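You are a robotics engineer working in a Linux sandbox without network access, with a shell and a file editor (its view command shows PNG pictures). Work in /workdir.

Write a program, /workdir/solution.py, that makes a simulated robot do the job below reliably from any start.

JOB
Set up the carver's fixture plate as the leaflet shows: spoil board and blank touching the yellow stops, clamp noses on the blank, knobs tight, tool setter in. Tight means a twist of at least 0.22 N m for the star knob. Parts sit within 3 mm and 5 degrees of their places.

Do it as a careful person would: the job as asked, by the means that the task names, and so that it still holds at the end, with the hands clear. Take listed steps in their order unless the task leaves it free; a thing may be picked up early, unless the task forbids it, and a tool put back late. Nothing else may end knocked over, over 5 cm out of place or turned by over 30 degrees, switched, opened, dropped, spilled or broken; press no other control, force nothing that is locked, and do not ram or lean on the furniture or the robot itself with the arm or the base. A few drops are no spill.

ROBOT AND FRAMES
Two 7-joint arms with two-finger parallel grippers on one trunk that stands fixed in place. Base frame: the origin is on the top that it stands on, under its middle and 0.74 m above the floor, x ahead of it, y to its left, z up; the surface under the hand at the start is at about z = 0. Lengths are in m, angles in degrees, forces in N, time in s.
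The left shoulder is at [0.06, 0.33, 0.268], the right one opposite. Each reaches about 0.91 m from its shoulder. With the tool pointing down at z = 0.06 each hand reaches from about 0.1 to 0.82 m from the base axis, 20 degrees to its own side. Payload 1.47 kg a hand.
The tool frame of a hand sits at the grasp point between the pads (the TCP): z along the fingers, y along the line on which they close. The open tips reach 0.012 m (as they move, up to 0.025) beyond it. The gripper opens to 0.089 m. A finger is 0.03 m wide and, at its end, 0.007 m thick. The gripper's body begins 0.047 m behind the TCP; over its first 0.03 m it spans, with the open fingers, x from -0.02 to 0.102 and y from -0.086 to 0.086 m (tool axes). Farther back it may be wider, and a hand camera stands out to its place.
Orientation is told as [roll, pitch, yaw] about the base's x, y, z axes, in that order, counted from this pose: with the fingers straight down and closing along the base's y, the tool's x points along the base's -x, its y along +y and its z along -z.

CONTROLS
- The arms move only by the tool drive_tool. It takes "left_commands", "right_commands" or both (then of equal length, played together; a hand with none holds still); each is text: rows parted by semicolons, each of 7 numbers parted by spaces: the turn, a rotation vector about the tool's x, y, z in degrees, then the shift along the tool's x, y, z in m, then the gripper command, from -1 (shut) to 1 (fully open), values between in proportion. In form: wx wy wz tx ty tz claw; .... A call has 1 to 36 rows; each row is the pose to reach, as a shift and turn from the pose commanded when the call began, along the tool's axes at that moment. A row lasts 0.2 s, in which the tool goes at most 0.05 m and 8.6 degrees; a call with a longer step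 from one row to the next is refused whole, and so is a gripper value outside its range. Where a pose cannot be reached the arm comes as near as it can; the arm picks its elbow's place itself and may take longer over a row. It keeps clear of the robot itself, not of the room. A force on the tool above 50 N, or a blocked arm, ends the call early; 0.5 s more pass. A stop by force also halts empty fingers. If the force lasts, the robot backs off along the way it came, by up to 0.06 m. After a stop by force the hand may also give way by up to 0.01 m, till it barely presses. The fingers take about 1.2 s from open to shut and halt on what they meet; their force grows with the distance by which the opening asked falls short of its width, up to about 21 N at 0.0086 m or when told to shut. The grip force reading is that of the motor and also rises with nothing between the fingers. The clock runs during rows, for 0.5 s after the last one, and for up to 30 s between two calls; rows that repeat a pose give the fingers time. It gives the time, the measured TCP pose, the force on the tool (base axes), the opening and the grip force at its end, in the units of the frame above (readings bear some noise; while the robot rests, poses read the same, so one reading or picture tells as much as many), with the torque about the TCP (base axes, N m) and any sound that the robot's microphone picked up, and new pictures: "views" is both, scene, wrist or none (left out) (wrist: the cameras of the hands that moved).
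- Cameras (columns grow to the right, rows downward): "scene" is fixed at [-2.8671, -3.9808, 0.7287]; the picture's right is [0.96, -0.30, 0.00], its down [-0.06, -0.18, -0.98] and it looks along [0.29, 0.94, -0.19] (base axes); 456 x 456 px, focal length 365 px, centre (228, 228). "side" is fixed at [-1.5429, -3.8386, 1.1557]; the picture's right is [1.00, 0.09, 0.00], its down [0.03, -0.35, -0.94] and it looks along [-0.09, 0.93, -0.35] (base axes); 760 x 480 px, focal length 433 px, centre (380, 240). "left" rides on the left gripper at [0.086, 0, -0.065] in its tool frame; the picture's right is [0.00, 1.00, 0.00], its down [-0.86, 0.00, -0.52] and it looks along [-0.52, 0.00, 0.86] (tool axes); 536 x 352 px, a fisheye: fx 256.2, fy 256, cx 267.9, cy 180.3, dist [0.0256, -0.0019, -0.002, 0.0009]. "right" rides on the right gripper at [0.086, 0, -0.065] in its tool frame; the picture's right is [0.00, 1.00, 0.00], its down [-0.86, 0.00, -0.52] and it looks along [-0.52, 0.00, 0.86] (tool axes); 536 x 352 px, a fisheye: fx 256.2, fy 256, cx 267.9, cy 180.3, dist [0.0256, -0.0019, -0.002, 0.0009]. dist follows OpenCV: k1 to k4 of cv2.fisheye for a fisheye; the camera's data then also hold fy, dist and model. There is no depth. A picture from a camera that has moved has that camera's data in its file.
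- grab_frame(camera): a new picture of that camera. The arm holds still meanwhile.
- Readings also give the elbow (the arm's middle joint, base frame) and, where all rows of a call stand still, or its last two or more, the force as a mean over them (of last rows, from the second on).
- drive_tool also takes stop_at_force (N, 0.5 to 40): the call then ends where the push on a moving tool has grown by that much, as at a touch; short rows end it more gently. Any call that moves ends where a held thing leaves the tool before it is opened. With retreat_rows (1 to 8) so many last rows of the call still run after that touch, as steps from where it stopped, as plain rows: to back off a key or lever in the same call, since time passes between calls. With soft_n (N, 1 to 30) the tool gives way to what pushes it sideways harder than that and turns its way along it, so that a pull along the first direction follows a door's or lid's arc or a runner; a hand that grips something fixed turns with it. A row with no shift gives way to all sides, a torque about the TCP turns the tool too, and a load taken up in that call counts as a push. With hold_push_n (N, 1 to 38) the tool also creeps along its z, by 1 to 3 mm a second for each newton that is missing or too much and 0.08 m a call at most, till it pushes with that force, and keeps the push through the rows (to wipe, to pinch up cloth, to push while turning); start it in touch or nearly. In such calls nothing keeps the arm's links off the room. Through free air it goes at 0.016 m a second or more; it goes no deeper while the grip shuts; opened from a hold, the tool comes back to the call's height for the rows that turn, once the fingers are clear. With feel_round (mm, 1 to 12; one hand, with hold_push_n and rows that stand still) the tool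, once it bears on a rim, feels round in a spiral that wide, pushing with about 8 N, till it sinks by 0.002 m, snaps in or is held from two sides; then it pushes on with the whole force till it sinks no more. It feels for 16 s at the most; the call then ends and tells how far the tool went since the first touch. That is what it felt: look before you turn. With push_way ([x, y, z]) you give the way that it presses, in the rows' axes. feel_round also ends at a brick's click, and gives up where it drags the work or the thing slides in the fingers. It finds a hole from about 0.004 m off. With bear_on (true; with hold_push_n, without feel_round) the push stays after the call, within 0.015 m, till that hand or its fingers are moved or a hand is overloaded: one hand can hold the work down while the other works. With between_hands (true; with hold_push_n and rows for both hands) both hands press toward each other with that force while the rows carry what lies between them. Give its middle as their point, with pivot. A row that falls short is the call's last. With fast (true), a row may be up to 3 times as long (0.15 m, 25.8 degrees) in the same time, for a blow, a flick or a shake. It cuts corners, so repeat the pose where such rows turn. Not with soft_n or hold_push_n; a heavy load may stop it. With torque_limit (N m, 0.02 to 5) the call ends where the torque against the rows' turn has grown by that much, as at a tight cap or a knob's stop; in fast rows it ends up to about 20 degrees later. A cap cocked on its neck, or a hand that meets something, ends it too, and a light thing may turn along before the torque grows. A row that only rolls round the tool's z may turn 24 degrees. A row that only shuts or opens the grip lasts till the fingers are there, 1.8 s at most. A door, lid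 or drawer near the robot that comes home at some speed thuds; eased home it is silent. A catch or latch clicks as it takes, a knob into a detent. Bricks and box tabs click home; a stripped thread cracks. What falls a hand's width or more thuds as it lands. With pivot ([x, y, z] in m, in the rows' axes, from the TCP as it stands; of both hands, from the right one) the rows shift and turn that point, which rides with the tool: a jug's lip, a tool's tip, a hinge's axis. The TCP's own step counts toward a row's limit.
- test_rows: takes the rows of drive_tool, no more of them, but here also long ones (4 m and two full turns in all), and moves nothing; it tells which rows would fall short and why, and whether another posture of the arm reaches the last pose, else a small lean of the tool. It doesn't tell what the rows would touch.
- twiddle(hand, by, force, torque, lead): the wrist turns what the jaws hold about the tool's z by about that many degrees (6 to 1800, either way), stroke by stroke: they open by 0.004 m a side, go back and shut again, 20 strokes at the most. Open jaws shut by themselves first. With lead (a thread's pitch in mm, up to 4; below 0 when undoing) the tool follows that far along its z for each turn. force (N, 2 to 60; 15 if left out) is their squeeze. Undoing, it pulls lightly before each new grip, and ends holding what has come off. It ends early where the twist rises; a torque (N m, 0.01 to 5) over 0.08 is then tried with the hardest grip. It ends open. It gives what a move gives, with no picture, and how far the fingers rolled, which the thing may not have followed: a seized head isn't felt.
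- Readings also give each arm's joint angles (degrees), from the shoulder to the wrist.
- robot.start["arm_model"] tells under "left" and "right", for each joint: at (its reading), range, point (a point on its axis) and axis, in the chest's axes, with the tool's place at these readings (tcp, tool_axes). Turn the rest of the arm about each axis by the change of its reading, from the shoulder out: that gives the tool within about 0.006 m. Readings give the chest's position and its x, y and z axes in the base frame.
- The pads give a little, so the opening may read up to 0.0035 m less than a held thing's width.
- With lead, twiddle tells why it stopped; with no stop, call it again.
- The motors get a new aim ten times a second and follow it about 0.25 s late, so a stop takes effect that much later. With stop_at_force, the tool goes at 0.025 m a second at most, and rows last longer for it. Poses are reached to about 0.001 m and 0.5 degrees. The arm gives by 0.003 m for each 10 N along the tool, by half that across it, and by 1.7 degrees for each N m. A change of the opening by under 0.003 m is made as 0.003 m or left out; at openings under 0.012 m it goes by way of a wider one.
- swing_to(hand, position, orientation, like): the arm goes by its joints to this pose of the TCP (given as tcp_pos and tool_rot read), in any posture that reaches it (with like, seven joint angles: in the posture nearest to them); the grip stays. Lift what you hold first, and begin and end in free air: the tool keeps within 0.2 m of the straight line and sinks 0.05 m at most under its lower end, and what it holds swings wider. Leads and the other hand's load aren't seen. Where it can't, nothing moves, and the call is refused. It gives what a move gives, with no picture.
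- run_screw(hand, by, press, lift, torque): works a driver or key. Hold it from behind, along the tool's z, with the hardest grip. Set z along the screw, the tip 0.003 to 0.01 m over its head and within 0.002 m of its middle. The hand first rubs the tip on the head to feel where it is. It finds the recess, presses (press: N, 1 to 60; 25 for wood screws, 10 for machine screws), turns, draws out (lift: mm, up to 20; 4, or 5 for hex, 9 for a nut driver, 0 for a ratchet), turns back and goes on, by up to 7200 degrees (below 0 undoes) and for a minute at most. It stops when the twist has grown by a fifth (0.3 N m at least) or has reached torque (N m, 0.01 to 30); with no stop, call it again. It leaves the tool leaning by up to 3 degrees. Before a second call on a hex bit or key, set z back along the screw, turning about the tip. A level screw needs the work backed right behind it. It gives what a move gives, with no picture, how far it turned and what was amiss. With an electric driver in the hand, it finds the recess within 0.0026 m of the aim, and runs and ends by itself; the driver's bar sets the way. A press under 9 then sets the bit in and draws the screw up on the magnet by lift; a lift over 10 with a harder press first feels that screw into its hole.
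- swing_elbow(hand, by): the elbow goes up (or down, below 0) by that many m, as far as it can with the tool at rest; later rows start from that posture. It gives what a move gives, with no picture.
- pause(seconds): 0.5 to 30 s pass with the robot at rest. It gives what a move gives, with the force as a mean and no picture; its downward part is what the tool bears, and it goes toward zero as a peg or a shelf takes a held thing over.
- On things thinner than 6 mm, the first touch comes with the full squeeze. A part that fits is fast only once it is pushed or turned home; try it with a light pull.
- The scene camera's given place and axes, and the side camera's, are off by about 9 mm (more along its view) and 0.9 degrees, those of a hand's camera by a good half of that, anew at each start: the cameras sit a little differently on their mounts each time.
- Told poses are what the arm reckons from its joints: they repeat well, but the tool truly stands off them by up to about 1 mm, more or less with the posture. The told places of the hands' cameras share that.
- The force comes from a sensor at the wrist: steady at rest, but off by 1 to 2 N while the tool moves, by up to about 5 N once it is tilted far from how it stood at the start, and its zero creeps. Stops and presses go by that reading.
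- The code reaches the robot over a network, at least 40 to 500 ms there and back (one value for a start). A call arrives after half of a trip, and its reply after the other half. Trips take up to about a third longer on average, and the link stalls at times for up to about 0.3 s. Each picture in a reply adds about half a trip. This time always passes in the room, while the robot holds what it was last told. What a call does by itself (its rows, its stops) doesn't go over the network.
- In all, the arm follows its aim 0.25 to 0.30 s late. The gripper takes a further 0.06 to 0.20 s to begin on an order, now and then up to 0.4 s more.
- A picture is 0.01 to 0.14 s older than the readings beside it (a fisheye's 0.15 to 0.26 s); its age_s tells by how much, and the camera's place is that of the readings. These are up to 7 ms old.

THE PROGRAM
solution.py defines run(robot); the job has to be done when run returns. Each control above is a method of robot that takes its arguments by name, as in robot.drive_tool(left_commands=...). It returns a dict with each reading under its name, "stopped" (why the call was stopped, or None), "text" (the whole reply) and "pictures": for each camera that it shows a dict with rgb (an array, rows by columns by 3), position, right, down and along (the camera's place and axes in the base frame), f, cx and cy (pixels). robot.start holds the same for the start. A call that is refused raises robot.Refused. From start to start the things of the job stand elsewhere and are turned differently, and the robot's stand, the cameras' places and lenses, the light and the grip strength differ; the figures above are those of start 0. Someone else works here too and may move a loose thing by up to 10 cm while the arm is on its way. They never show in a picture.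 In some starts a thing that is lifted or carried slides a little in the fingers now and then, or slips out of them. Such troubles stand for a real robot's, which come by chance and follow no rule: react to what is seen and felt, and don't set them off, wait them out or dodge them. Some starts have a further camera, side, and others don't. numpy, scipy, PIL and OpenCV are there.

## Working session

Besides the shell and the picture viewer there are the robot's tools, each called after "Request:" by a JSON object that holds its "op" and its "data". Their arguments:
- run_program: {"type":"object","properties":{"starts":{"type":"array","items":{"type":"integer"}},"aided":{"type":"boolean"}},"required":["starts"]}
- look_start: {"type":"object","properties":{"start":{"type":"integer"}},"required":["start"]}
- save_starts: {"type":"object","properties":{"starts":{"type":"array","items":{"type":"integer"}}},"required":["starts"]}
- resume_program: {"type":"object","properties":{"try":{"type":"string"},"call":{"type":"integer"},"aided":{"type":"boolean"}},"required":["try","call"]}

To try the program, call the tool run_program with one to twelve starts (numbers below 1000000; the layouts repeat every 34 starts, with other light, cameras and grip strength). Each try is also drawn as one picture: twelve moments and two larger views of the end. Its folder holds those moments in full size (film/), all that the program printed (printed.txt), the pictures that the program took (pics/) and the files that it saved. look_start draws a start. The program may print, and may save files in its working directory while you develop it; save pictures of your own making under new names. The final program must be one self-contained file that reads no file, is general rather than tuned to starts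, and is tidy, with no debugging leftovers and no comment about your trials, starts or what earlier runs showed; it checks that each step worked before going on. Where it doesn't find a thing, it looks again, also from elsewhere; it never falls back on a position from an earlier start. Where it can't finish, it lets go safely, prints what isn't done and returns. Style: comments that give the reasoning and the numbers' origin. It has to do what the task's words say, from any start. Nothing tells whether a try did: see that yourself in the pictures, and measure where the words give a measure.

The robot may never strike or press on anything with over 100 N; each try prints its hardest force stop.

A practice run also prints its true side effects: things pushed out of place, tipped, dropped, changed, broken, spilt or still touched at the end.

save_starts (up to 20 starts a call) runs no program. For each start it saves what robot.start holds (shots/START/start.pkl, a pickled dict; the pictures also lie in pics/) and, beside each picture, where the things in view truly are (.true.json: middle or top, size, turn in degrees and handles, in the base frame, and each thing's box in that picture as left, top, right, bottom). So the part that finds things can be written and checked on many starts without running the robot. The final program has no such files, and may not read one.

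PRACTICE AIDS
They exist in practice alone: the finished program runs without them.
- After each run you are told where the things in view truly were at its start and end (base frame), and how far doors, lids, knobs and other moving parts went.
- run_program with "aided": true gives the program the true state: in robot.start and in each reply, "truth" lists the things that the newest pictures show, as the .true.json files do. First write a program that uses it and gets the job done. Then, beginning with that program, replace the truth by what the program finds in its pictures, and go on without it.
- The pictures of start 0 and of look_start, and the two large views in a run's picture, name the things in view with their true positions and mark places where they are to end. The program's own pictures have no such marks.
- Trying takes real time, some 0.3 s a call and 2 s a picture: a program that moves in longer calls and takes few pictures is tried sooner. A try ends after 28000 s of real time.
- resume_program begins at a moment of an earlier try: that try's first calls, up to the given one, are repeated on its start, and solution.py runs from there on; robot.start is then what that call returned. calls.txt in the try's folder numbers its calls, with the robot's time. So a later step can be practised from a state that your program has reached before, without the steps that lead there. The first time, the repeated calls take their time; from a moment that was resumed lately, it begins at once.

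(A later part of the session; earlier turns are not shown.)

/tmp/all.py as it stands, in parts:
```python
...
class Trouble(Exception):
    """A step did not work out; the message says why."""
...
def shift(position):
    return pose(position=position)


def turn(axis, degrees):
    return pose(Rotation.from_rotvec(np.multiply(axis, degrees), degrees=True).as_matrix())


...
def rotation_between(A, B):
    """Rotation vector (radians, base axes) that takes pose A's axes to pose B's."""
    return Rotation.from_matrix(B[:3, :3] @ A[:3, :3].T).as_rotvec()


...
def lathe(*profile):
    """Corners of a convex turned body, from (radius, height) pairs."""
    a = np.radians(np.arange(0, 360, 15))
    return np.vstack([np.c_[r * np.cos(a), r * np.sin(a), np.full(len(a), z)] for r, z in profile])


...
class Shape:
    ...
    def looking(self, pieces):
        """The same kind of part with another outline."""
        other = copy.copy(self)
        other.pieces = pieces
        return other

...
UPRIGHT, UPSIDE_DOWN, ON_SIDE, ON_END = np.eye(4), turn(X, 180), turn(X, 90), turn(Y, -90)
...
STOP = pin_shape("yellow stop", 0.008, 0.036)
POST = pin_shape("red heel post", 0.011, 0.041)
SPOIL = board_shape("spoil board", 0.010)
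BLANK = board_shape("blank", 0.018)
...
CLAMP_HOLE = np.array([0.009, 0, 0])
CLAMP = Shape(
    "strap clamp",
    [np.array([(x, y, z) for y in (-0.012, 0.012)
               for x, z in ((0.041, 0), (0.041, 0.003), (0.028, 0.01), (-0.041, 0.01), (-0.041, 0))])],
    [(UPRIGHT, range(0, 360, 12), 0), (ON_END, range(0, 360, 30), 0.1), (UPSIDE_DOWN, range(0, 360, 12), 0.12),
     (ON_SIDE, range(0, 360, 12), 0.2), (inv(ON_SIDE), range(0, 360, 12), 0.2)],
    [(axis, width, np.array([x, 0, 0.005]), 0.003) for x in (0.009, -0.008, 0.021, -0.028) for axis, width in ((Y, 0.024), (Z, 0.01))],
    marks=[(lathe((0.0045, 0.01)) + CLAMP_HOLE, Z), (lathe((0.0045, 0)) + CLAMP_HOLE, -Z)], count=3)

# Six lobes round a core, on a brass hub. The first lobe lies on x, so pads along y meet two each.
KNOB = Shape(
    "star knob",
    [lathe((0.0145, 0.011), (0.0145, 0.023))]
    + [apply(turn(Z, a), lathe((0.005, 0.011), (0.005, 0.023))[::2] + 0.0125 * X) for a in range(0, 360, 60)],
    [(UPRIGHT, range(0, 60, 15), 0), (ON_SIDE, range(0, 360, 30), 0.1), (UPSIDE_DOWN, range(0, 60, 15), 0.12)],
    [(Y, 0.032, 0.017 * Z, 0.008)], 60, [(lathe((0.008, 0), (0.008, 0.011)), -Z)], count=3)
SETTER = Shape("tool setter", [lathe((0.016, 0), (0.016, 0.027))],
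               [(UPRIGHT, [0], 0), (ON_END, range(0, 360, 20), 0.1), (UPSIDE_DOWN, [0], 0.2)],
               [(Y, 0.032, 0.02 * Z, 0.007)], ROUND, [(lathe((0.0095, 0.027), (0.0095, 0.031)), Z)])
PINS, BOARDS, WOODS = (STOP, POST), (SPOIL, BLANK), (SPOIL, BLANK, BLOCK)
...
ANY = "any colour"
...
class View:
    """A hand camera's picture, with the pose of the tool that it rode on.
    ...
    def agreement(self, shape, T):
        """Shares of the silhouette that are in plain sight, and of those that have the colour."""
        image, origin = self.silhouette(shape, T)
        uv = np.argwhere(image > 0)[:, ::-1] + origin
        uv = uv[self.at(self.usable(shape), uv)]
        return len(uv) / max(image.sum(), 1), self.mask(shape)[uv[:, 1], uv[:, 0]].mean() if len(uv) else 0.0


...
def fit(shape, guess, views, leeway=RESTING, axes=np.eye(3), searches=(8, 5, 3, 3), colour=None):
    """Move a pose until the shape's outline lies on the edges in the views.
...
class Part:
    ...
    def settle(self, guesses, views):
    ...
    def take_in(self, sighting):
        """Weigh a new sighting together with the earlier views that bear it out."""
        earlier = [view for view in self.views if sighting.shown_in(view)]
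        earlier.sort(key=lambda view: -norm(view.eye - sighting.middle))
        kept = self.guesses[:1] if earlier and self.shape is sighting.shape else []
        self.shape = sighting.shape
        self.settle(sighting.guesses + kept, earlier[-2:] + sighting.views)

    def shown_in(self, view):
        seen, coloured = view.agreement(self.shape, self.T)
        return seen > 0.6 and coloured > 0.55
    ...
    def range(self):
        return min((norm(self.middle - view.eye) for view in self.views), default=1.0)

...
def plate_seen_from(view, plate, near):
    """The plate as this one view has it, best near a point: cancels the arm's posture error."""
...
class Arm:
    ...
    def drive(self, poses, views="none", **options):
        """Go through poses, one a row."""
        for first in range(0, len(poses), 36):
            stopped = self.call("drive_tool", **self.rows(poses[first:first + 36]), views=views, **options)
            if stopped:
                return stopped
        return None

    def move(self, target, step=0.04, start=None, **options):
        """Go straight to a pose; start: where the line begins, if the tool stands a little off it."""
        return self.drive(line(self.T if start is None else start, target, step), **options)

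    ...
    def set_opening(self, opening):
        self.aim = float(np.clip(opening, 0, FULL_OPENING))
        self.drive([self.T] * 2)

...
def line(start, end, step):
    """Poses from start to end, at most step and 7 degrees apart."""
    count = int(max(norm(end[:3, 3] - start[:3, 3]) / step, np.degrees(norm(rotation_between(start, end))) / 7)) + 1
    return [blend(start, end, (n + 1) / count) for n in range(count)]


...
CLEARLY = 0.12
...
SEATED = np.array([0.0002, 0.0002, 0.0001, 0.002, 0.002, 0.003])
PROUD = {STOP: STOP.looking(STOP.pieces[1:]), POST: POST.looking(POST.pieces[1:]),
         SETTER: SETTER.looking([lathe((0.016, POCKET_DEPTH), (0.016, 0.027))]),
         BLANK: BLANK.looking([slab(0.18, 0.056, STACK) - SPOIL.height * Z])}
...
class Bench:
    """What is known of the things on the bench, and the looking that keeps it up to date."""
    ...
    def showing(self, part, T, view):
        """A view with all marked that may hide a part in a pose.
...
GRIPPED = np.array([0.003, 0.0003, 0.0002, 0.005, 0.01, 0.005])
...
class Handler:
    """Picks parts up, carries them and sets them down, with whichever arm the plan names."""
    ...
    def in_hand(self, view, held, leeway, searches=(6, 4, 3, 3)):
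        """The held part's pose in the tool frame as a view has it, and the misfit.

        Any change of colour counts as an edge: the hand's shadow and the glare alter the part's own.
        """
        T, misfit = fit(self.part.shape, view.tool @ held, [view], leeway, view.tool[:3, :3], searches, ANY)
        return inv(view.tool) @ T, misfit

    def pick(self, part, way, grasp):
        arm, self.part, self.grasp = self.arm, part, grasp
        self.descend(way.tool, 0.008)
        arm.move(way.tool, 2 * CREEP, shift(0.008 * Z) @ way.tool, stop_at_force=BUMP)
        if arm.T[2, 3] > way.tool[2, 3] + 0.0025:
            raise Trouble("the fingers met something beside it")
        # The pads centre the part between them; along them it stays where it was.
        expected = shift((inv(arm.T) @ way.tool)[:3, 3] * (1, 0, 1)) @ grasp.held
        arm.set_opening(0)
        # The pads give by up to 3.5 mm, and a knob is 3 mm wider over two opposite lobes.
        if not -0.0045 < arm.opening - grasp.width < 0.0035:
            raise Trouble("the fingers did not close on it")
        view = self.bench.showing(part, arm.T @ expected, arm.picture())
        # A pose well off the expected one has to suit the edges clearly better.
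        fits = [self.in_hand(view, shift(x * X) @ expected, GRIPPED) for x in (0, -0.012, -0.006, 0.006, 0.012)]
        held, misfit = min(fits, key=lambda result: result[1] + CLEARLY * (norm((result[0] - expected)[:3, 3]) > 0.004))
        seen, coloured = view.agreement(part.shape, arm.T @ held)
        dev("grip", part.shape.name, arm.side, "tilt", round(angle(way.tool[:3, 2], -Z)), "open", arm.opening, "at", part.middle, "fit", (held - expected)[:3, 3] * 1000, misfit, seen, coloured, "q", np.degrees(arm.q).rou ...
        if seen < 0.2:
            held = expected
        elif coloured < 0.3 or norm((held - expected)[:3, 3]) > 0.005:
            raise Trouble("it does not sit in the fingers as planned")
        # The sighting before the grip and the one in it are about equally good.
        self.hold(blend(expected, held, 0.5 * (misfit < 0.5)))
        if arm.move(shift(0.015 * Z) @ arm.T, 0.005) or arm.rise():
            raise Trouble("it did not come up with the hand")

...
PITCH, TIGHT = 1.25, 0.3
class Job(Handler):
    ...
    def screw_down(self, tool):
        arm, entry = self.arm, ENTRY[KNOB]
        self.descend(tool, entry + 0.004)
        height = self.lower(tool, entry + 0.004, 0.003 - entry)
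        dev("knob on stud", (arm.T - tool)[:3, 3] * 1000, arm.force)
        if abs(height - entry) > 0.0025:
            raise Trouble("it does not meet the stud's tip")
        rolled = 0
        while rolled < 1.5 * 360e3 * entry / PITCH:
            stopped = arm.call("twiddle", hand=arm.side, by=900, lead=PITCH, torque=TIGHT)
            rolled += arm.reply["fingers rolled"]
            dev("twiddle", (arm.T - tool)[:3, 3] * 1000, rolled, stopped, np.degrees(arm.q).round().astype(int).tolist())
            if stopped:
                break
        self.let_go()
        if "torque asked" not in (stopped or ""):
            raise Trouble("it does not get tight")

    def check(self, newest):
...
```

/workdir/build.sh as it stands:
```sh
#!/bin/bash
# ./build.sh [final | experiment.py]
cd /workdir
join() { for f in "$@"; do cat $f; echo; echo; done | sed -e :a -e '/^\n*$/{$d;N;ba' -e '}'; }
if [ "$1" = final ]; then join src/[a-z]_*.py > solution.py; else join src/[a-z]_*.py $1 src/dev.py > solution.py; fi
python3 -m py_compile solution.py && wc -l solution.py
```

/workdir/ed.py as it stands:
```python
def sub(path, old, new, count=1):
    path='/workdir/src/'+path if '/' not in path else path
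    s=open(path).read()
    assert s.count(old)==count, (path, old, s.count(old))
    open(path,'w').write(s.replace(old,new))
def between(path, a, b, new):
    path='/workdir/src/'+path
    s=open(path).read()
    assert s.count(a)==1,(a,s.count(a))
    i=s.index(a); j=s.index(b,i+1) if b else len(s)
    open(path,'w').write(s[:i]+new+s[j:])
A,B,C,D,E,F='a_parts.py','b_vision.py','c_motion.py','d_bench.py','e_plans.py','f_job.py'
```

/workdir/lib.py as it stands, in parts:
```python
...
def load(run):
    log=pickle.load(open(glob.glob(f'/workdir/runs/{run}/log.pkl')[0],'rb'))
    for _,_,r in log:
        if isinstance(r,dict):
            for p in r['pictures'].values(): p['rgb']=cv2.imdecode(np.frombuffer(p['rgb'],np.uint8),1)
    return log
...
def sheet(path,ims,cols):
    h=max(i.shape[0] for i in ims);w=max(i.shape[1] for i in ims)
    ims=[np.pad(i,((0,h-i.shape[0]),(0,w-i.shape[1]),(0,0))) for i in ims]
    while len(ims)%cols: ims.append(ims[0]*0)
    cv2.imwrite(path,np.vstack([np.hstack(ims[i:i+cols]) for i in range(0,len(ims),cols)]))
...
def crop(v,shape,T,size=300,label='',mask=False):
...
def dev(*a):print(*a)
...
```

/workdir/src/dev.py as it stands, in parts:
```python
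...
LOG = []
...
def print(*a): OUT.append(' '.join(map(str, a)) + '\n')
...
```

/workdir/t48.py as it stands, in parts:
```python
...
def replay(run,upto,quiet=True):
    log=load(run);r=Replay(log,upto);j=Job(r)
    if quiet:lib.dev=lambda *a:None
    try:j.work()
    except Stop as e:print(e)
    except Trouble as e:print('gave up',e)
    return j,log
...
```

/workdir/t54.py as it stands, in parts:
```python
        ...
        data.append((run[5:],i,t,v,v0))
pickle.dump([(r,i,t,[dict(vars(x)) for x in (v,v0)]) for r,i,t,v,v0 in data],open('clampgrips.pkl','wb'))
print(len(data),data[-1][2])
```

```bash
cd /workdir && export OMP_NUM_THREADS=1 && cat > t55.py <<'E'
from lib import *
FLIP=shift(CLAMP.middle)@turn(X,180)@shift(-CLAMP.middle)
def mk(d):
    v=View.__new__(View);v.__dict__.update(d);return v
for r,i,t,vs in pickle.load(open('clampgrips.pkl','rb')):
    v,v0=map(mk,vs)
    T=shift(t['centre'])@turn(Z,t['yaw']+90)@shift(-CLAMP.middle)
    if t['tilt']>90:T=T@turn(Z,180)
    # centre it in the fingers
    h=inv(v.tool)@T
    out=[]
    for H in (T,T@FLIP):
        f=[fit(CLAMP,H,[v],GRIPPED*(1,3,1,1,1,3),v.tool[:3,:3],(6,4,3,3),c) for c in (ANY,None)]
        out.append((f[0][1],f[1][1],fit(CLAMP,H,[v0])[1]))
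    nose=(inv(v.tool)@T)[0,0]
    print(r,i,t['tilt'],'nose to cam' if nose>0 else 'nose away  ',np.round(out[0],2),np.round(np.subtract(out[1],out[0]),2))
E
python3 t55.py | sort -k4,5
```

```text
020_start10 351 0 nose away   [0.05 0.03 0.16] [0.35 0.35 0.06]
020_start10 370 0 nose away   [0.05 0.06 0.21] [0.31 0.29 0.07]
020_start11 331 0 nose away   [0.08 0.33 0.06] [0.24 0.23 0.11]
020_start15 316 0 nose away   [0.05 0.07 0.05] [-0.03 -0.02 -0.01]
020_start17 330 0 nose away   [0.03 0.07 0.15] [0.2  0.28 0.06]
020_start2 331 0 nose away   [0.04 0.16 0.04] [0.22 0.14 0.15]
020_start21 356 0 nose away   [0.06 0.06 0.15] [0.26 0.27 0.05]
020_start21 402 0 nose away   [0.05 0.07 0.4 ] [0.28 0.24 0.1 ]
023_start12 343 0 nose away   [0.05 0.06 0.09] [0.24 0.24 0.13]
023_start19 309 0 nose away   [0.05 0.06 0.14] [0.28 0.28 0.05]
023_start19 328 0 nose away   [0.05 0.1  0.1 ] [0.27 0.23 0.09]
023_start20 269 0 nose away   [0.05 0.07 0.12] [0.26 0.26 0.07]
023_start22 315 0 nose away   [0.05 0.06 0.15] [0.29 0.31 0.04]
023_start23 285 0 nose away   [0.05 0.25 0.03] [0.06 0.07 0.04]
023_start25 315 0 nose away   [0.09 0.19 0.09] [0.24 0.24 0.09]
023_start26 357 0 nose away   [0.06 0.11 0.15] [0.26 0.28 0.05]
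024_start0 393 0 nose away   [0.07 0.06 0.07] [0.15 0.16 0.13]
024_start0 414 0 nose away   [0.06 0.07 0.05] [0.26 0.28 0.15]
024_start24 427 0 nose away   [0.08 0.09 0.09] [0.3  0.3  0.09]
024_start28 338 0 nose away   [0.06 0.04 0.1 ] [0.23 0.27 0.1 ]
024_start29 270 0 nose away   [0.05 0.06 0.16] [0.28 0.28 0.04]
024_start30 308 0 nose away   [0.04 0.07 0.16] [0.27 0.26 0.04]
024_start30 370 0 nose away   [0.04 0.05 0.15] [0.15 0.16 0.  ]
024_start32 370 0 nose away   [0.03 0.08 0.05] [0.25 0.24 0.14]
024_start33 287 0 nose away   [0.07 0.07 0.05] [0.16 0.16 0.12]
024_start33 312 0 nose away   [0.11 0.21 0.05] [0.25 0.24 0.13]
024_start33 343 180 nose away   [0.24 0.23 0.12] [-0.13 -0.14 -0.  ]
020_start10 310 0 nose to cam [0.03 0.14 0.05] [0.13 0.13 0.09]
020_start10 329 0 nose to cam [0.05 0.15 0.43] [ 0.13  0.08 -0.02]
020_start11 374 0 nose to cam [0.02 0.05 0.05] [0.18 0.32 0.11]
020_start11 393 0 nose to cam [0.03 0.05 0.39] [ 0.23  0.13 -0.  ]
020_start14 398 0 nose to cam [0.01 0.05 0.07] [0.25 0.23 0.1 ]
020_start14 420 0 nose to cam [0.02 0.04 0.04] [0.17 0.16 0.02]
020_start14 451 0 nose to cam [0.03 0.03 0.07] [0.15 0.17 0.05]
020_start15 338 0 nose to cam [0.03 0.15 0.09] [0.17 0.25 0.08]
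020_start15 357 0 nose to cam [0.11 0.05 0.06] [0.13 0.07 0.08]
020_start17 290 0 nose to cam [0.03 0.05 0.05] [0.14 0.14 0.1 ]
020_start17 310 0 nose to cam [0.03 0.08 0.06] [0.13 0.13 0.08]
020_start2 349 0 nose to cam [0.02 0.06 0.05] [0.21 0.19 0.1 ]
020_start2 368 0 nose to cam [0.02 0.05 0.05] [0.16 0.15 0.06]
020_start21 383 0 nose to cam [0.02 0.04 0.06] [0.19 0.08 0.1 ]
023_start12 362 0 nose to cam [0.02 0.05 0.05] [0.2 0.2 0. ]
023_start12 381 0 nose to cam [0.05 0.09 0.12] [0.17 0.35 0.02]
023_start18 377 0 nose to cam [0.03 0.07 0.04] [0.07 0.32 0.12]
023_start18 398 0 nose to cam [0.12 0.08 0.07] [0.06 0.08 0.04]
023_start18 426 0 nose to cam [0.06 0.24 0.08] [0.12 0.47 0.06]
023_start19 290 0 nose to cam [0.02 0.07 0.04] [0.15 0.13 0.11]
023_start20 289 0 nose to cam [0.03 0.04 0.09] [ 0.1   0.16 -0.03]
023_start20 309 0 nose to cam [0.05 0.06 0.13] [ 0.21  0.23 -0.04]
023_start22 297 0 nose to cam [0.02 0.05 0.1 ] [0.06 0.32 0.06]
023_start22 336 0 nose to cam [0.04 0.05 0.12] [0.13 0.13 0.03]
023_start23 304 0 nose to cam [0.04 0.09 0.04] [0.12 0.1  0.01]
023_start23 326 0 nose to cam [0.06 0.09 0.15] [0.06 0.39 0.06]
023_start25 341 0 nose to cam [0.04 0.07 0.17] [ 0.21  0.23 -0.07]
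023_start25 369 0 nose to cam [0.04 0.05 0.15] [ 0.22  0.23 -0.06]
023_start26 384 0 nose to cam [0.02 0.05 0.05] [0.19 0.16 0.1 ]
023_start26 398 0 nose to cam [0.04 0.06 0.08] [0.25 0.25 0.03]
023_start26 418 0 nose to cam [0.02 0.06 0.04] [0.18 0.22 0.1 ]
024_start0 374 0 nose to cam [0.04 0.07 0.12] [0.07 0.47 0.13]
024_start24 387 0 nose to cam [0.08 0.06 0.03] [0.14 0.18 0.04]
024_start24 407 0 nose to cam [0.02 0.06 0.03] [0.15 0.13 0.02]
024_start28 300 0 nose to cam [0.04 0.39 0.09] [0.12 0.47 0.1 ]
024_start28 319 0 nose to cam [0.05 0.15 0.06] [0.1  0.12 0.08]
024_start29 289 0 nose to cam [0.03 0.04 0.03] [0.06 0.33 0.12]
024_start29 307 0 nose to cam [0.04 0.17 0.31] [ 0.15  0.03 -0.11]
024_start30 328 0 nose to cam [0.12 0.1  0.1 ] [ 0.19  0.08 -0.03]
024_start31 332 0 nose to cam [0.03 0.07 0.06] [0.13 0.51 0.1 ]
024_start31 352 0 nose to cam [0.02 0.06 0.08] [ 0.19  0.42 -0.02]
024_start31 380 0 nose to cam [0.05 0.06 0.04] [ 0.21  0.21 -0.01]
024_start31 400 0 nose to cam [0.23 0.14 0.11] [ 0.04  0.22 -0.04]
024_start32 329 0 nose to cam [0.03 0.05 0.14] [0.09 0.06 0.06]
024_start32 348 0 nose to cam [0.02 0.05 0.04] [0.16 0.16 0.1 ]
024_start33 324 0 nose to cam [0.04 0.09 0.04] [0.14 0.12 0.09]
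```

```bash
cd /workdir && export OMP_NUM_THREADS=1 && rm clampgrips.pkl; cat > t56.py <<'E'
import glob,pickle,numpy as np
n=0
for f in sorted(glob.glob('runs/0[12]*/log.pkl')):
    log=pickle.load(open(f,'rb'));n+=1
    for i,(name,kw,r) in enumerate(log):
        if isinstance(r,dict) and 'left the tool' in (r.get('stopped') or ''):
            h=kw.get('hand') or ('left' if 'left_commands' in kw else 'right')
            p=log[i-1][2] if isinstance(log[i-1][2],dict) and h+'_opening' in log[i-1][2] else {}
            print(f[5:-8],i,name,r[h+'_tcp_pos'],p.get(h+'_opening'),r.get('sound'),r['stopped'][:40])
print(n)
E
python3 t56.py
```

```text
014_start13 137 drive_tool [0.1132, 0.1782, 0.1347] 0.0559 None stopped in row 4 (right hand): the held 
014_start3 154 drive_tool [0.2574, 0.2847, 0.0349] 0.0729 None stopped in row 1 (right hand): the held 
014_start9 131 drive_tool [0.2731, 0.3328, 0.0766] 0.0 None stopped in row 3 (right hand): the held 
016_start13 201 drive_tool [0.3497, 0.2403, 0.0439] 0.0559 None stopped in row 4 (right hand): the held 
016_start13 345 drive_tool [0.3313, -0.3697, 0.1273] 0.0241 None stopped in row 4 (right hand): the held 
016_start27 345 swing_to [0.2011, 0.2024, 0.1489] 0.0156 None stopped (right hand): the held thing lef
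016_start27 585 drive_tool [0.45, -0.3968, 0.1322] 0.0239 None stopped in row 4 (right hand): the held 
017_start24 97 drive_tool [0.4811, 0.1574, 0.1501] 0.016 None stopped in row 4 (right hand): the held 
020_start14 177 drive_tool [0.3561, 0.2965, 0.1337] 0.0561 None stopped in row 4 (right hand): the held 
020_start14 304 swing_to [0.3944, 0.1082, 0.1571] 0.0215 None stopped (left hand): the held thing left
020_start17 419 swing_to [0.3781, -0.424, 0.1475] 0.032 None stopped (right hand): the held thing lef
020_start17 433 swing_to [0.4084, -0.2542, 0.1438] 0.032 None stopped (right hand): the held thing lef
020_start2 479 drive_tool [0.077, 0.0758, 0.1346] 0.0315 None stopped in row 4 (right hand): the held 
022_start10 48 swing_to [0.5005, 0.1889, 0.1513] 0.016 None stopped (left hand): the held thing left
022_start13 115 drive_tool [0.3344, -0.1493, 0.1388] None None stopped in row 8 (right hand): the held 
023_start22 140 drive_tool [0.1336, 0.1191, 0.0435] 0.0532 None stopped in row 1 (right hand): the held 
023_start26 386 drive_tool [0.4853, 0.1441, 0.116] 0.0241 None stopped in row 4 (left hand): the held t
024_start33 314 drive_tool [0.1746, -0.0166, 0.1325] 0.0239 None stopped in row 4 (right hand): the held 
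63
```

```bash
cd /workdir && export OMP_NUM_THREADS=1 && python3 - <<'E'
from ed import *
sub(A,'''    [(UPRIGHT, range(0, 360, 12), 0), (ON_END, range(0, 360, 30), 0.1), (UPSIDE_DOWN, range(0, 360, 12), 0.12),
     (ON_SIDE, range(0, 360, 12), 0.2), (inv(ON_SIDE), range(0, 360, 12), 0.2)],
''','''    [(UPRIGHT, range(0, 360, 12), 0), (ON_END, range(0, 360, 30), 0.1),
     (ON_SIDE, range(0, 360, 12), 0.2), (inv(ON_SIDE), range(0, 360, 12), 0.2)],
''')
sub(A,'''(lathe((0.0045, 0)) + CLAMP_HOLE, -Z)], count=3)
''','''(lathe((0.0045, 0)) + CLAMP_HOLE, -Z)], count=3)
# Rolled over onto its back it looks much the same; only the picture from the grip is close enough to tell.
ROLLED_OVER = shift(CLAMP.height * Z) @ UPSIDE_DOWN
''')
sub(B,'''        self.shape = sighting.shape
        self.settle(sighting.guesses + kept, earlier[-2:] + sighting.views)
''','''        self.shape = sighting.shape
        guesses = [(T @ ROLLED_OVER if self.shape is CLAMP and T[:3, 2] @ self.T[:3, 2] < -0.5 else T, rarity)
                   for T, rarity in sighting.guesses + kept]
        self.settle(guesses, earlier[-2:] + sighting.views)
''')
sub(F,'''        if seen < 0.2:
            held = expected
''','''        if part.shape is CLAMP:
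            dev("   way up", misfit, self.in_hand(view, expected @ ROLLED_OVER, GRIPPED)[1] - misfit, part.T[2, :3], TRUE(part))
        if part.shape is CLAMP and self.in_hand(view, expected @ ROLLED_OVER, GRIPPED)[1] < misfit - CLEARLY / 3:
            part.T = part.T @ ROLLED_OVER
            raise Trouble("it lies the other way up")
        if seen < 0.2:
            held = expected
''')
sub(F,'''        if "torque asked" not in (stopped or ""):
            raise Trouble("it does not get tight")
''','''        if "torque asked" not in (stopped or "") or arm.T[2, 3] > tool[2, 3] + 0.003:
            raise Trouble("it does not come down tight on the clamp")
''')
E
cat >> src/dev.py <<'E'
def TRUE(part):
    for _, _, r in LOG[::-1]:
        if isinstance(r, dict) and r.get('truth'):
            c = [t for t in r['truth'] if part.shape.name.split()[-1] in t['name'] and norm(part.middle - t['centre']) < 0.05]
            if c:
                t = min(c, key=lambda t: norm(part.middle - t['centre']))
                return f"TRUE err {np.round((part.middle - t['centre']) * 1000, 1)} lean {part.lean:.0f}/{t.get('tilt')}"
    return ''
E
grep -n '^def dev\|TRUE' lib.py; grep -h "twiddle" runs/02[034]*/dev.txt | grep torque | awk '{gsub(/[\[\]]/," ");print $5}' | sort -n | sed -n '1,3p;$p' ; grep -h "twiddle" runs/02[034]*/dev.txt | grep torque | awk '{gsub(/[\[\]]/," ");print $5}' | sort -n | tail -5
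cat > x_drop.py <<'E'
DICE = np.random.default_rng()
DROPPED = collections.Counter()
PLAN = {STOP: 1, POST: 1, CLAMP: 3, KNOB: 3, SETTER: 2, SPOIL: 0, BLANK: 0}
_pick = Handler.pick
def pick(self, part, way, grasp):
    _pick(self, part, way, grasp)
    dev('   picked', TRUE(part))
    if DROPPED[part.shape] < PLAN[part.shape] and (part.lean < 20 or part.shape in PINS) and not getattr(self, 'just', 0) and DICE.random() < 0.8:
        DROPPED[part.shape] += 1
        self.just = 1
        arm = self.arm
        T = arm.T
        tilt = shift(0.03 * Z) @ T @ turn(Y, DICE.uniform(-25, 25)) @ turn(X, DICE.uniform(-20, 20))
        arm.move(tilt)
        arm.aim = grasp.width + 0.012
        arm.drive(line(arm.T, T @ turn(Z, 10), 0.01))
        arm.set_opening(0)
        arm.move(T)
        print('TEST DROP', part.shape.name)
        raise Trouble('test drop')
Handler.pick = pick
_finish = Job.finish
def finish(self, n):
    self.just = 0
    _finish(self, n)
Job.finish = finish
E
./build.sh x_drop.py
```

```text
76:def dev(*a):print(*a)
-2.32
-1.91
-1.87
3.86
2.17
2.33
2.37
2.5
3.86
2335 solution.py
```

```bash
cd /workdir && grep "twiddle" runs/02[034]*/dev.txt | grep torque | awk '{gsub(/[\[\]]/," ");print $6, $7, $1}' | sort -n | (head -4; echo; tail -6); echo;  grep "twiddle" runs/02[034]*/dev.txt | grep torque | awk '{gsub(/[\[\]]/," ");print $7, $6, $1}' | sort -n | (head -6; echo ; tail -4)
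```

```text
-2.32 2037.0 runs/024_start30/dev.txt:
-1.91 2042.0 runs/023_start18/dev.txt:
-1.87 2035.0 runs/024_start0/dev.txt:
-1.73 2020.0 runs/023_start20/dev.txt:


1991.0 -1.5 runs/023_start25/dev.txt:
2002.0 -0.174 runs/024_start30/dev.txt:
2003.0 -1.02 runs/024_start32/dev.txt:
2003.0 -1.11 runs/020_start27/dev.txt:
2003.0 0.01 runs/020_start14/dev.txt:
2003.0 0.625 runs/024_start33/dev.txt:
```

```bash
cd /workdir && grep "twiddle" runs/02[034]*/dev.txt | grep torque | awk '{gsub(/[\[\]]/," ");print $6, $7, $1}' | sort -n > /tmp/k; tail -5 /tmp/k; sort -n -k2 /tmp/k | tail -4; wc -l /tmp/k; f=$(tail -1 /tmp/k | awk '{print $3}' | tr -d :); grep "twiddle\|on stud" $f | cut -c1-150
```

```text
2.17 2046.0 runs/020_start15/dev.txt:
2.33 2090.0 runs/024_start24/dev.txt:
2.37 2029.0 runs/020_start2/dev.txt:
2.5 2003.0 runs/020_start2/dev.txt:
3.86 2086.0 runs/023_start22/dev.txt:
1.34 2081.0 runs/023_start18/dev.txt:
3.86 2086.0 runs/023_start22/dev.txt:
2.33 2090.0 runs/024_start24/dev.txt:
-1.64 2459.0 runs/024_start33/dev.txt:
72 /tmp/k
[367] knob on stud [ 0.35 -0.07  8.16] [0.2 0.6 0.6]
[368] twiddle [-1.25 -0.07  5.56] 900.0 None [21, 27, 36, 109, -19, 51, -99]
[369] twiddle [-0.45 -0.37  3.66] 1800.0 None [18, 29, 39, 108, -22, 52, -98]
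[370] twiddle [-0.95  0.03  3.86] 2086.0 the twist at the wrist rose to the torque asked for [35, 24, 20, 109, -10, 50, 5]
[391] knob on stud [ 0.89 -0.23  6.66] [ 1.6 -0.1 -0.1]
[392] twiddle [1.09 0.27 4.26] 900.0 None [13, -10, 39, 150, 10, 39, 29]
[393] twiddle [0.59 0.17 0.86] 1800.0 None [9, -9, 43, 150, 9, 39, 30]
[394] twiddle [ 1.09  0.57 -0.54] 2037.0 the twist at the wrist rose to the torque asked for [9, -9, 43, 149, 9, 39, 40]
[413] knob on stud [ 0.09 -0.45  7.04] [ 0.5 -0.2 -0.1]
[414] twiddle [ 0.39 -1.35  3.74] 900.0 None [12, -26, 30, 164, 20, 40, 84]
[415] twiddle [-0.01 -1.35  1.74] 1800.0 None [8, -27, 34, 164, 24, 40, 82]
[416] twiddle [-0.11 -1.45  1.44] 2029.0 the twist at the wrist rose to the torque asked for [7, -28, 36, 164, 26, 40, 95]
```

```bash
cd /workdir && grep -c "check" runs/02[34]*/dev.txt | awk -F: '{s+=$2} END{print s" checks"}'; grep -h -A3 ASTRAY runs/02[34]*/dev.txt | grep -v "grip\|plate\|in hand" | cut -c1-120 | head -70
```

```text
656 checks
[529]    check star knob seen 0.88 col 0.80 misfit 0.11 gain 0.27 off 2.5 turned 2.2 ASTRAY
[531]    check star knob seen 0.81 col 0.84 misfit 0.20 gain 0.09 off 0.9 turned 3.3 
The fixture is set up.
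calls 540 cpu 48
--
[90]    check yellow stop seen 0.53 col 0.69 misfit 0.09 gain 0.43 off 2.7 turned 2.4 ASTRAY
yellow stop: no hand can get at it.
--
[210]    check yellow stop seen 0.42 col 0.27 misfit 0.41 gain 0.08 off 1.5 turned 2.3 ASTRAY
[216]    check blank seen 0.94 col 0.98 misfit 0.19 gain 0.03 off 0.8 turned 0.4 
[220]    check red heel post seen 0.43 col 0.84 misfit 0.03 gain 0.02 off 0.8 turned 1.2 
--
[447]    check strap clamp seen 0.48 col 0.80 misfit 0.42 gain 0.20 off 2.8 turned 2.0 ASTRAY
[449]    check strap clamp seen 0.63 col 0.87 misfit 0.07 gain 0.31 off 1.9 turned 0.3 
[449]    check star knob seen 0.82 col 0.86 misfit 0.15 gain 0.43 off 1.7 turned 9.9 
[449]    check star knob seen 0.81 col 0.83 misfit 0.14 gain 0.68 off 1.0 turned 18.4 
--
[478]    check star knob seen 0.85 col 0.81 misfit 0.14 gain 0.54 off 2.7 turned 10.0 ASTRAY
[480]    check star knob seen 0.81 col 0.86 misfit 0.16 gain 0.38 off 0.5 turned 8.8 
[480]    check star knob seen 0.83 col 0.42 misfit 0.64 gain 0.05 off 0.9 turned 0.5 
[480]    check star knob seen 0.82 col 0.75 misfit 0.08 gain 0.61 off 0.8 turned 19.0 
--
[112]    check yellow stop seen 0.49 col 0.69 misfit 0.13 gain 0.37 off 2.6 turned 9.6 ASTRAY
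spoil board: it did not come up with the hand.
--
[53]    check yellow stop seen 0.37 col 0.04 misfit 0.94 gain 0.01 off 0.7 turned 0.0 ASTRAY
--
[107]    check yellow stop seen 0.43 col 0.69 misfit 0.23 gain 0.44 off 2.5 turned 0.5 ASTRAY
--
[52]    check yellow stop seen 0.35 col 0.23 misfit 0.40 gain 0.48 off 2.9 turned 1.7 ASTRAY
--
[502]    check strap clamp seen 0.45 col 0.69 misfit 0.33 gain 0.17 off 3.4 turned 1.0 ASTRAY
[504]    check strap clamp seen 0.57 col 0.92 misfit 0.12 gain 0.08 off 1.5 turned 0.4 
[504]    check star knob seen 0.81 col 0.69 misfit 0.46 gain 0.40 off 0.6 turned 16.5 
[506]    check star knob seen 0.81 col 0.77 misfit 0.72 gain 0.17 off 2.0 turned 3.4 
--
[87]    check yellow stop seen 0.48 col 0.64 misfit 0.16 gain 0.55 off 3.0 turned 2.2 ASTRAY
[118] lay by -1.83 [0.531 0.228 0.008]
--
[512]    check star knob seen 0.75 col 0.82 misfit 0.32 gain 0.38 off 3.3 turned 22.2 ASTRAY
[514]    check star knob seen 0.81 col 0.55 misfit 0.57 gain 0.30 off 0.5 turned 27.2 
[514]    check star knob seen 0.80 col 0.90 misfit 0.21 gain 0.53 off 0.7 turned 16.3 
--
[533]    check blank seen 0.50 col 0.97 misfit 0.20 gain 0.51 off 3.1 turned 0.1 ASTRAY
[535]    check blank seen 0.80 col 0.97 misfit 0.09 gain 0.06 off 1.1 turned 0.1 
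[535]    check strap clamp seen 0.66 col 0.88 misfit 0.07 gain 0.02 off 1.1 turned 0.0 
[535]    check strap clamp seen 0.44 col 0.79 misfit 0.24 gain 0.20 off 1.9 turned 0.4 
--
[532]    check star knob seen 0.87 col 0.80 misfit 0.09 gain 0.33 off 2.7 turned 13.0 ASTRAY
[534]    check star knob seen 0.81 col 0.84 misfit 0.12 gain 0.60 off 0.7 turned 15.0 
The fixture is set up.
calls 543 cpu 46
--
[239]    check yellow stop seen 0.36 col 0.61 misfit 0.18 gain 0.66 off 2.5 turned 7.4 ASTRAY
[245]    check blank seen 0.61 col 0.96 misfit 0.07 gain 0.11 off 1.3 turned 0.2 
[245]    check red heel post seen 0.43 col 0.90 misfit 0.02 gain 0.01 off 0.3 turned 2.9 
--
[436]    check yellow stop seen 0.46 col 0.61 misfit 0.13 gain 0.76 off 3.3 turned 4.5 ASTRAY
[442]    check blank seen 0.81 col 0.98 misfit 0.05 gain 0.04 off 1.1 turned 0.1 
[442]    check strap clamp seen 0.57 col 0.86 misfit 0.17 gain 0.12 off 1.3 turned 0.6 
[442]    check strap clamp seen 0.52 col 0.76 misfit 0.14 gain 0.15 off 1.9 turned 0.4 
--
[443]    check yellow stop seen 0.36 col 0.97 misfit 0.04 gain 0.69 off 2.7 turned 0.7 ASTRAY
[449]    check blank seen 0.58 col 0.97 misfit 0.08 gain 0.13 off 1.2 turned 0.1 
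[449]    check strap clamp seen 0.64 col 0.92 misfit 0.11 gain 0.06 off 0.9 turned 0.1 
[449]    check star knob seen 0.55 col 0.85 misfit 0.04 gain 0.53 off 2.3 turned 17.2 
--
[102]    check yellow stop seen 0.49 col 0.65 misfit 0.14 gain 0.24 off 2.9 turned 0.5 ASTRAY
--
[426]    check blank seen 0.71 col 0.99 misfit 0.27 gain 0.27 off 2.8 turned 1.3 ASTRAY
```

```bash
cd /workdir && export OMP_NUM_THREADS=1 && echo "def TRUE(p):return ''" >> lib.py && python3 - <<'E'
from ed import *
sub(F,'''        if "torque asked" not in (stopped or "") or arm.T[2, 3] > tool[2, 3] + 0.003:
            raise Trouble("it does not come down tight on the clamp")
''','''        if "torque asked" not in (stopped or ""):
            raise Trouble("it does not get tight")
        if rolled < 0.85 * travel:
            raise Trouble("it got tight before it was down on the clamp")
''')
sub(F,'''        rolled = 0
        while rolled < 1.5 * 360e3 * entry / PITCH:
''','''        rolled, travel = 0, 360e3 * entry / PITCH
        while rolled < 1.5 * travel:
''')
E
cat > t57.py <<'E'
from t48 import *
rec=[]
old=Bench.astray
def both(self,part,view0):
    r=old(self,part,view0)
    if part.shape is KNOB:return r
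    home=plate_seen_from(view0,self.plate,part.middle)@part.place
    view=self.showing(part,home,view0)
    d=norm(part.middle-view.eye)
    shape=PROUD.get(part.shape,part.shape)
    seen,col=view.agreement(shape,home)
    o=[part.shape.name,r[0],d,seen,col]
    T,m=fit(shape,home,[view],searches=(10,6,3,3))
    o+=[m,fit(shape,home,[view],SEATED,searches=(3,3))[1]-m,norm((T-home)[:2,3])*1000,np.degrees(norm(rotation_between(T,home)))]
    if part.shape in PINS:
        view.painted={}
        top=part.shape.looking([lathe((part.shape.corners[:,0].max()-.0012,part.shape.height))])
        T,m=fit(top,home,[view],SEATED*(15,15,1,1,1,1),searches=(6,4,3,2),colour=ANY)
        o+=[view.agreement(top,home)[0],view.agreement(top,home)[1],m,norm((T-home)[:2,3])*1000]
    rec.append(o);return r
Bench.astray=both
for run in sys.argv[2:]:
    j,log=replay(run,999);print(run,len(log),len(rec))
pickle.dump(rec,open(sys.argv[1],'wb'))
E
(python3 t57.py a1.pkl 023_start{12,18,19,20,22,23,25,26} > a1.txt 2>&1 &); python3 t57.py a2.pkl 024_start{28,29,30,31,32,24,0} > a2.txt 2>&1; sleep 45; grep -h "^02\|diverged\|Error" a1.txt a2.txt | cut -c1-120
```

```text
024_start28 450 129
024_start29 458 255
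024_start30 485 381
024_start31 513 501
024_start32 498 624
024_start24 543 747
diverged at 122: swing_to ['hand', 'position', 'orientation', 'like'] vs drive_tool ['left_commands', 'views']
024_start0 543 759
```

```bash
cd /workdir && sleep 20; cat a1.txt | cut -c1-150 | tail -22; cat > t58.py <<'E'
import pickle,numpy as np,glob
rec=sum((pickle.load(open(f,'rb')) for f in glob.glob('a[12].pkl')),[])
for name in sorted({r[0] for r in rec}):
    R=[r for r in rec if r[0]==name];ok=[r for r in R if r[3]>.35 and r[2]<.3]
    new=[r for r in ok if r[4]<.3 or (r[6]>.12 and (r[7]>3 or (name in('blank','strap clamp','spoil board') and r[8]>4)))]
    print(name,len(R),'judged',len(ok),'old astray',sum(r[1]==True for r in R),'new',len(new), 'off pct',np.percentile([r[7] for r in ok],[50,90,99]).round(1) if ok else '')
    for r in new:print('     ',np.round(r[2:],2))
    if len(R[0])>9:
        P=np.array([r[9:] for r in R if r[9]>.5 and r[2]<.3])
        print('   top: judged',len(P),'col',np.percentile(P[:,1],[1,5,50]).round(2),'misfit',np.percentile(P[:,2],[50,90,97]).round(2),'off',np.percentile(P[:,3],[50,90,99]).round(1),'pass',np.mean((P[:,2]<.45)&(P[:,3]<3)).round(2))
E
python3 t58.py
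```

```text
star knob: there is no room to set it down as it is held.
023_start12 540 123
yellow stop: no hand can get at it.
023_start18 552 249
red heel post: there is no room to set it down as it is held.
023_start19 488 375
023_start20 434 498
spoil board: it did not come up with the hand.
023_start22 446 624
strap clamp: no hand can get at it.
023_start23 455 747
strap clamp: the fingers met something beside it.
023_start25 474 873
red heel post: the fingers did not close on it.
strap clamp: it did not come up with the hand.
023_start26 535 997
blank 154 judged 153 old astray 0 new 0 off pct [1.  1.3 1.6]
red heel post 380 judged 74 old astray 0 new 0 off pct [0.7 1.1 1.5]
   top: judged 77 col [0.82 0.93 0.99] misfit [0.31 0.42 0.45] off [0.4 1.  1.6] pass 0.96
spoil board 168 judged 14 old astray 0 new 0 off pct [0.6 0.8 1.1]
strap clamp 254 judged 188 old astray 2 new 0 off pct [0.9 1.9 2.7]
tool setter 56 judged 0 old astray 0 new 0 off pct 
yellow stop 744 judged 48 old astray 11 new 2 off pct [1.7 2.3 2.7]
      [0.22 0.42 0.26 0.41 0.05 1.19 1.98 1.   0.03 0.02 0.79]
      [0.18 0.37 0.04 0.94 0.01 0.43 0.   1.   0.08 0.24 0.33]
   top: judged 577 col [0.04 0.47 0.94] misfit [0.14 0.31 0.4 ] off [0.7 1.2 1.6] pass 0.99
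```

```bash
cd /workdir && export OMP_NUM_THREADS=1 && cat > t59.py <<'E'
from t48 import *
old=Bench.astray
def both(self,part,view0):
    r=old(self,part,view0)
    if part.shape is not SETTER:return r
    home=plate_seen_from(view0,self.plate,part.middle)@part.place
    view=self.showing(part,home,view0);view.painted={}
    top=SETTER.looking([SETTER.marks[0][0]]);top.marks=()
    T,m=fit(top,home,[view],SEATED*(15,15,1,1,1,1),searches=(6,4,3,2),colour=ANY)
    print('   ',np.round([norm(part.middle-view.eye),view.agreement(top,home)[0],m,norm((T-home)[:2,3])*1000],2),end='')
    return r
Bench.astray=both
for run in sys.argv[1:]:
    j,log=replay(run,999);print(run)
E
(python3 t59.py 023_start{12,19,22} > a1.txt 2>&1 &); python3 t59.py 024_start{28,29,31} > a2.txt 2>&1; sleep 10; cat a1.txt a2.txt | grep "^  "
```

```text
    [0.3  1.   0.51 0.72]    [0.2  1.   0.26 3.64]    [0.2  1.   0.28 2.1 ]    [0.2  1.   0.46 0.79]023_start12
    [0.3  1.   0.19 3.77]    [0.2  1.   0.59 1.55]    [0.2  1.   0.13 0.95]    [0.2  1.   0.33 1.8 ]023_start19
    [0.19 1.   0.55 1.72]    [0.2  1.   0.27 2.36]    [0.2  1.   0.39 2.95]    [0.2  1.   0.26 3.08]023_start22
    [0.21 1.   0.31 0.69]    [0.2  1.   0.36 2.43]    [0.2  1.   0.64 1.07]    [0.2  1.   0.41 0.72]024_start28
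    [0.17 1.   0.31 0.3 ]    [0.2  1.   0.36 2.8 ]    [0.2  1.   0.33 2.31]    [0.19 1.   0.31 2.95]024_start29
    [0.19 1.   0.31 2.31]    [0.2  1.   0.29 2.71]    [0.2  1.   0.69 2.05]    [0.21 1.   0.1  0.5 ]024_start31
```

```bash
cd /workdir && export OMP_NUM_THREADS=1 && cat > t59.py <<'E'
from t48 import *
old=Bench.astray
ims=[];keep=[]
def both(self,part,view0):
    r=old(self,part,view0)
    if part.shape is not SETTER:return r
    home=plate_seen_from(view0,self.plate,part.middle)@part.place
    view=self.showing(part,home,view0);view.painted={}
    keep.append((dict(vars(view)),home))
    return r
Bench.astray=both
for run in sys.argv[2:]:
    j,log=replay(run,999)
pickle.dump(keep,open(sys.argv[1],'wb'))
E
(python3 t59.py s1.pkl 023_start{12,19,22} > a1.txt 2>&1 &); python3 t59.py s2.pkl 024_start{28,29,31} > a2.txt 2>&1; sleep 15
cat > t60.py <<'E'
from lib import *
ims=[]
def mk(d):
    v=View.__new__(View);v.__dict__.update(d);return v
K=[(mk(d),h) for f in('s1.pkl','s2.pkl') for d,h in pickle.load(open(f,'rb'))]
top=SETTER.looking([SETTER.marks[0][0]]);top.marks=()
if __name__=='__main__':
  for v,h in K[:12]: ims.append(crop(v,top,h,260))
  sheet('v/p.png',ims,6)
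E
python3 t60.py; sed -n 62,76p lib.py
```

```text
    return f"{p.shape.name:14s} {p.middle[:2].round(3)} err {np.round((p.middle-t['centre'])*1000,1)} dyaw {dy:.1f} lean {p.lean:.0f}/{t['tilt']} misfit {p.misfit:.2f} range {p.range:.2f} n{len(p.views)}"
def crop(v,shape,T,size=300,label='',mask=False):
    c=v.project(apply(T,shape.middle));r=max(np.abs(v.project(apply(T,shape.corners))-c).max()*1.25,14);sc=size/2/r
    M=np.array([[-sc,0,size/2+sc*c[0]],[0,-sc,size/2+sc*c[1]]])
    src=v.rgb[...,::-1] if not mask else cv2.cvtColor((v.mask(shape)*255).astype(np.uint8),cv2.COLOR_GRAY2BGR)
    im=cv2.warpAffine(np.ascontiguousarray(src),M,(size,size),flags=cv2.INTER_CUBIC)
    if not mask: im=np.clip(im*(200/max(np.percentile(im,90),60)),0,255).astype(np.uint8)
    _,uv,n=v.outline(shape,T)
    if len(uv):
        o,f=v.edges(shape,uv,n,3)
        for u in uv:cv2.circle(im,tuple(np.round(M@[*u,1]).astype(int)),1,(255,0,255),-1)
        for u in (uv+n*o[:,None])[f]:cv2.circle(im,tuple(np.round(M@[*u,1]).astype(int)),1,(0,255,0),-1)
    cv2.putText(im,label,(2,12),0,.42,(0,0,0),3);cv2.putText(im,label,(2,12),0,.42,(255,255,255),1)
    return im
def dev(*a):print(*a)
```

View /workdir/v/p.png

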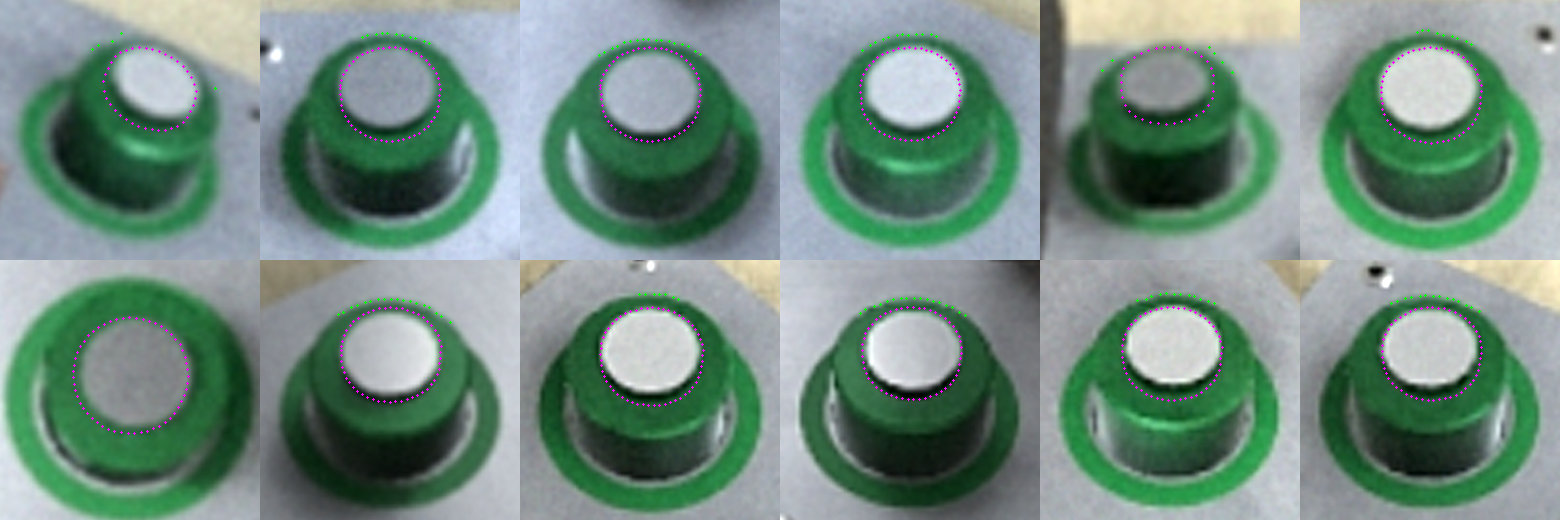

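```bash
cd /workdir && export OMP_NUM_THREADS=1 && cat > t61.py <<'E'
from t60 import *
for r,z in((.0095,.031),(.009,.031),(.009,.0315),(.0086,.031)):
    top=SETTER.looking([lathe((r,z))]);top.marks=()
    o=[]
    for v,h in K:
        T,m=fit(top,h,[v],SEATED*(15,15,1,1,1,1),searches=(6,4,3,2),colour=ANY);o.append((m,norm((T-h)[:2,3])*1000))
    o=np.array(o);print(r,z,np.sort(o[:,0]).round(2)[[12,-3,-2,-1]],np.sort(o[:,1]).round(1)[[12,-3,-2,-1]])
E
python3 t61.py
```

```text
0.0095 0.031 [0.02 0.03 0.03 0.26] [0.6 0.9 0.9 1.3]
0.009 0.031 [0.01 0.01 0.01 0.37] [0.6 0.9 0.9 0.9]
0.009 0.0315 [0.01 0.01 0.01 0.37] [0.7 0.9 1.2 1.2]
0.0086 0.031 [0.01 0.02 0.05 0.31] [0.6 0.9 0.9 1.1]
```

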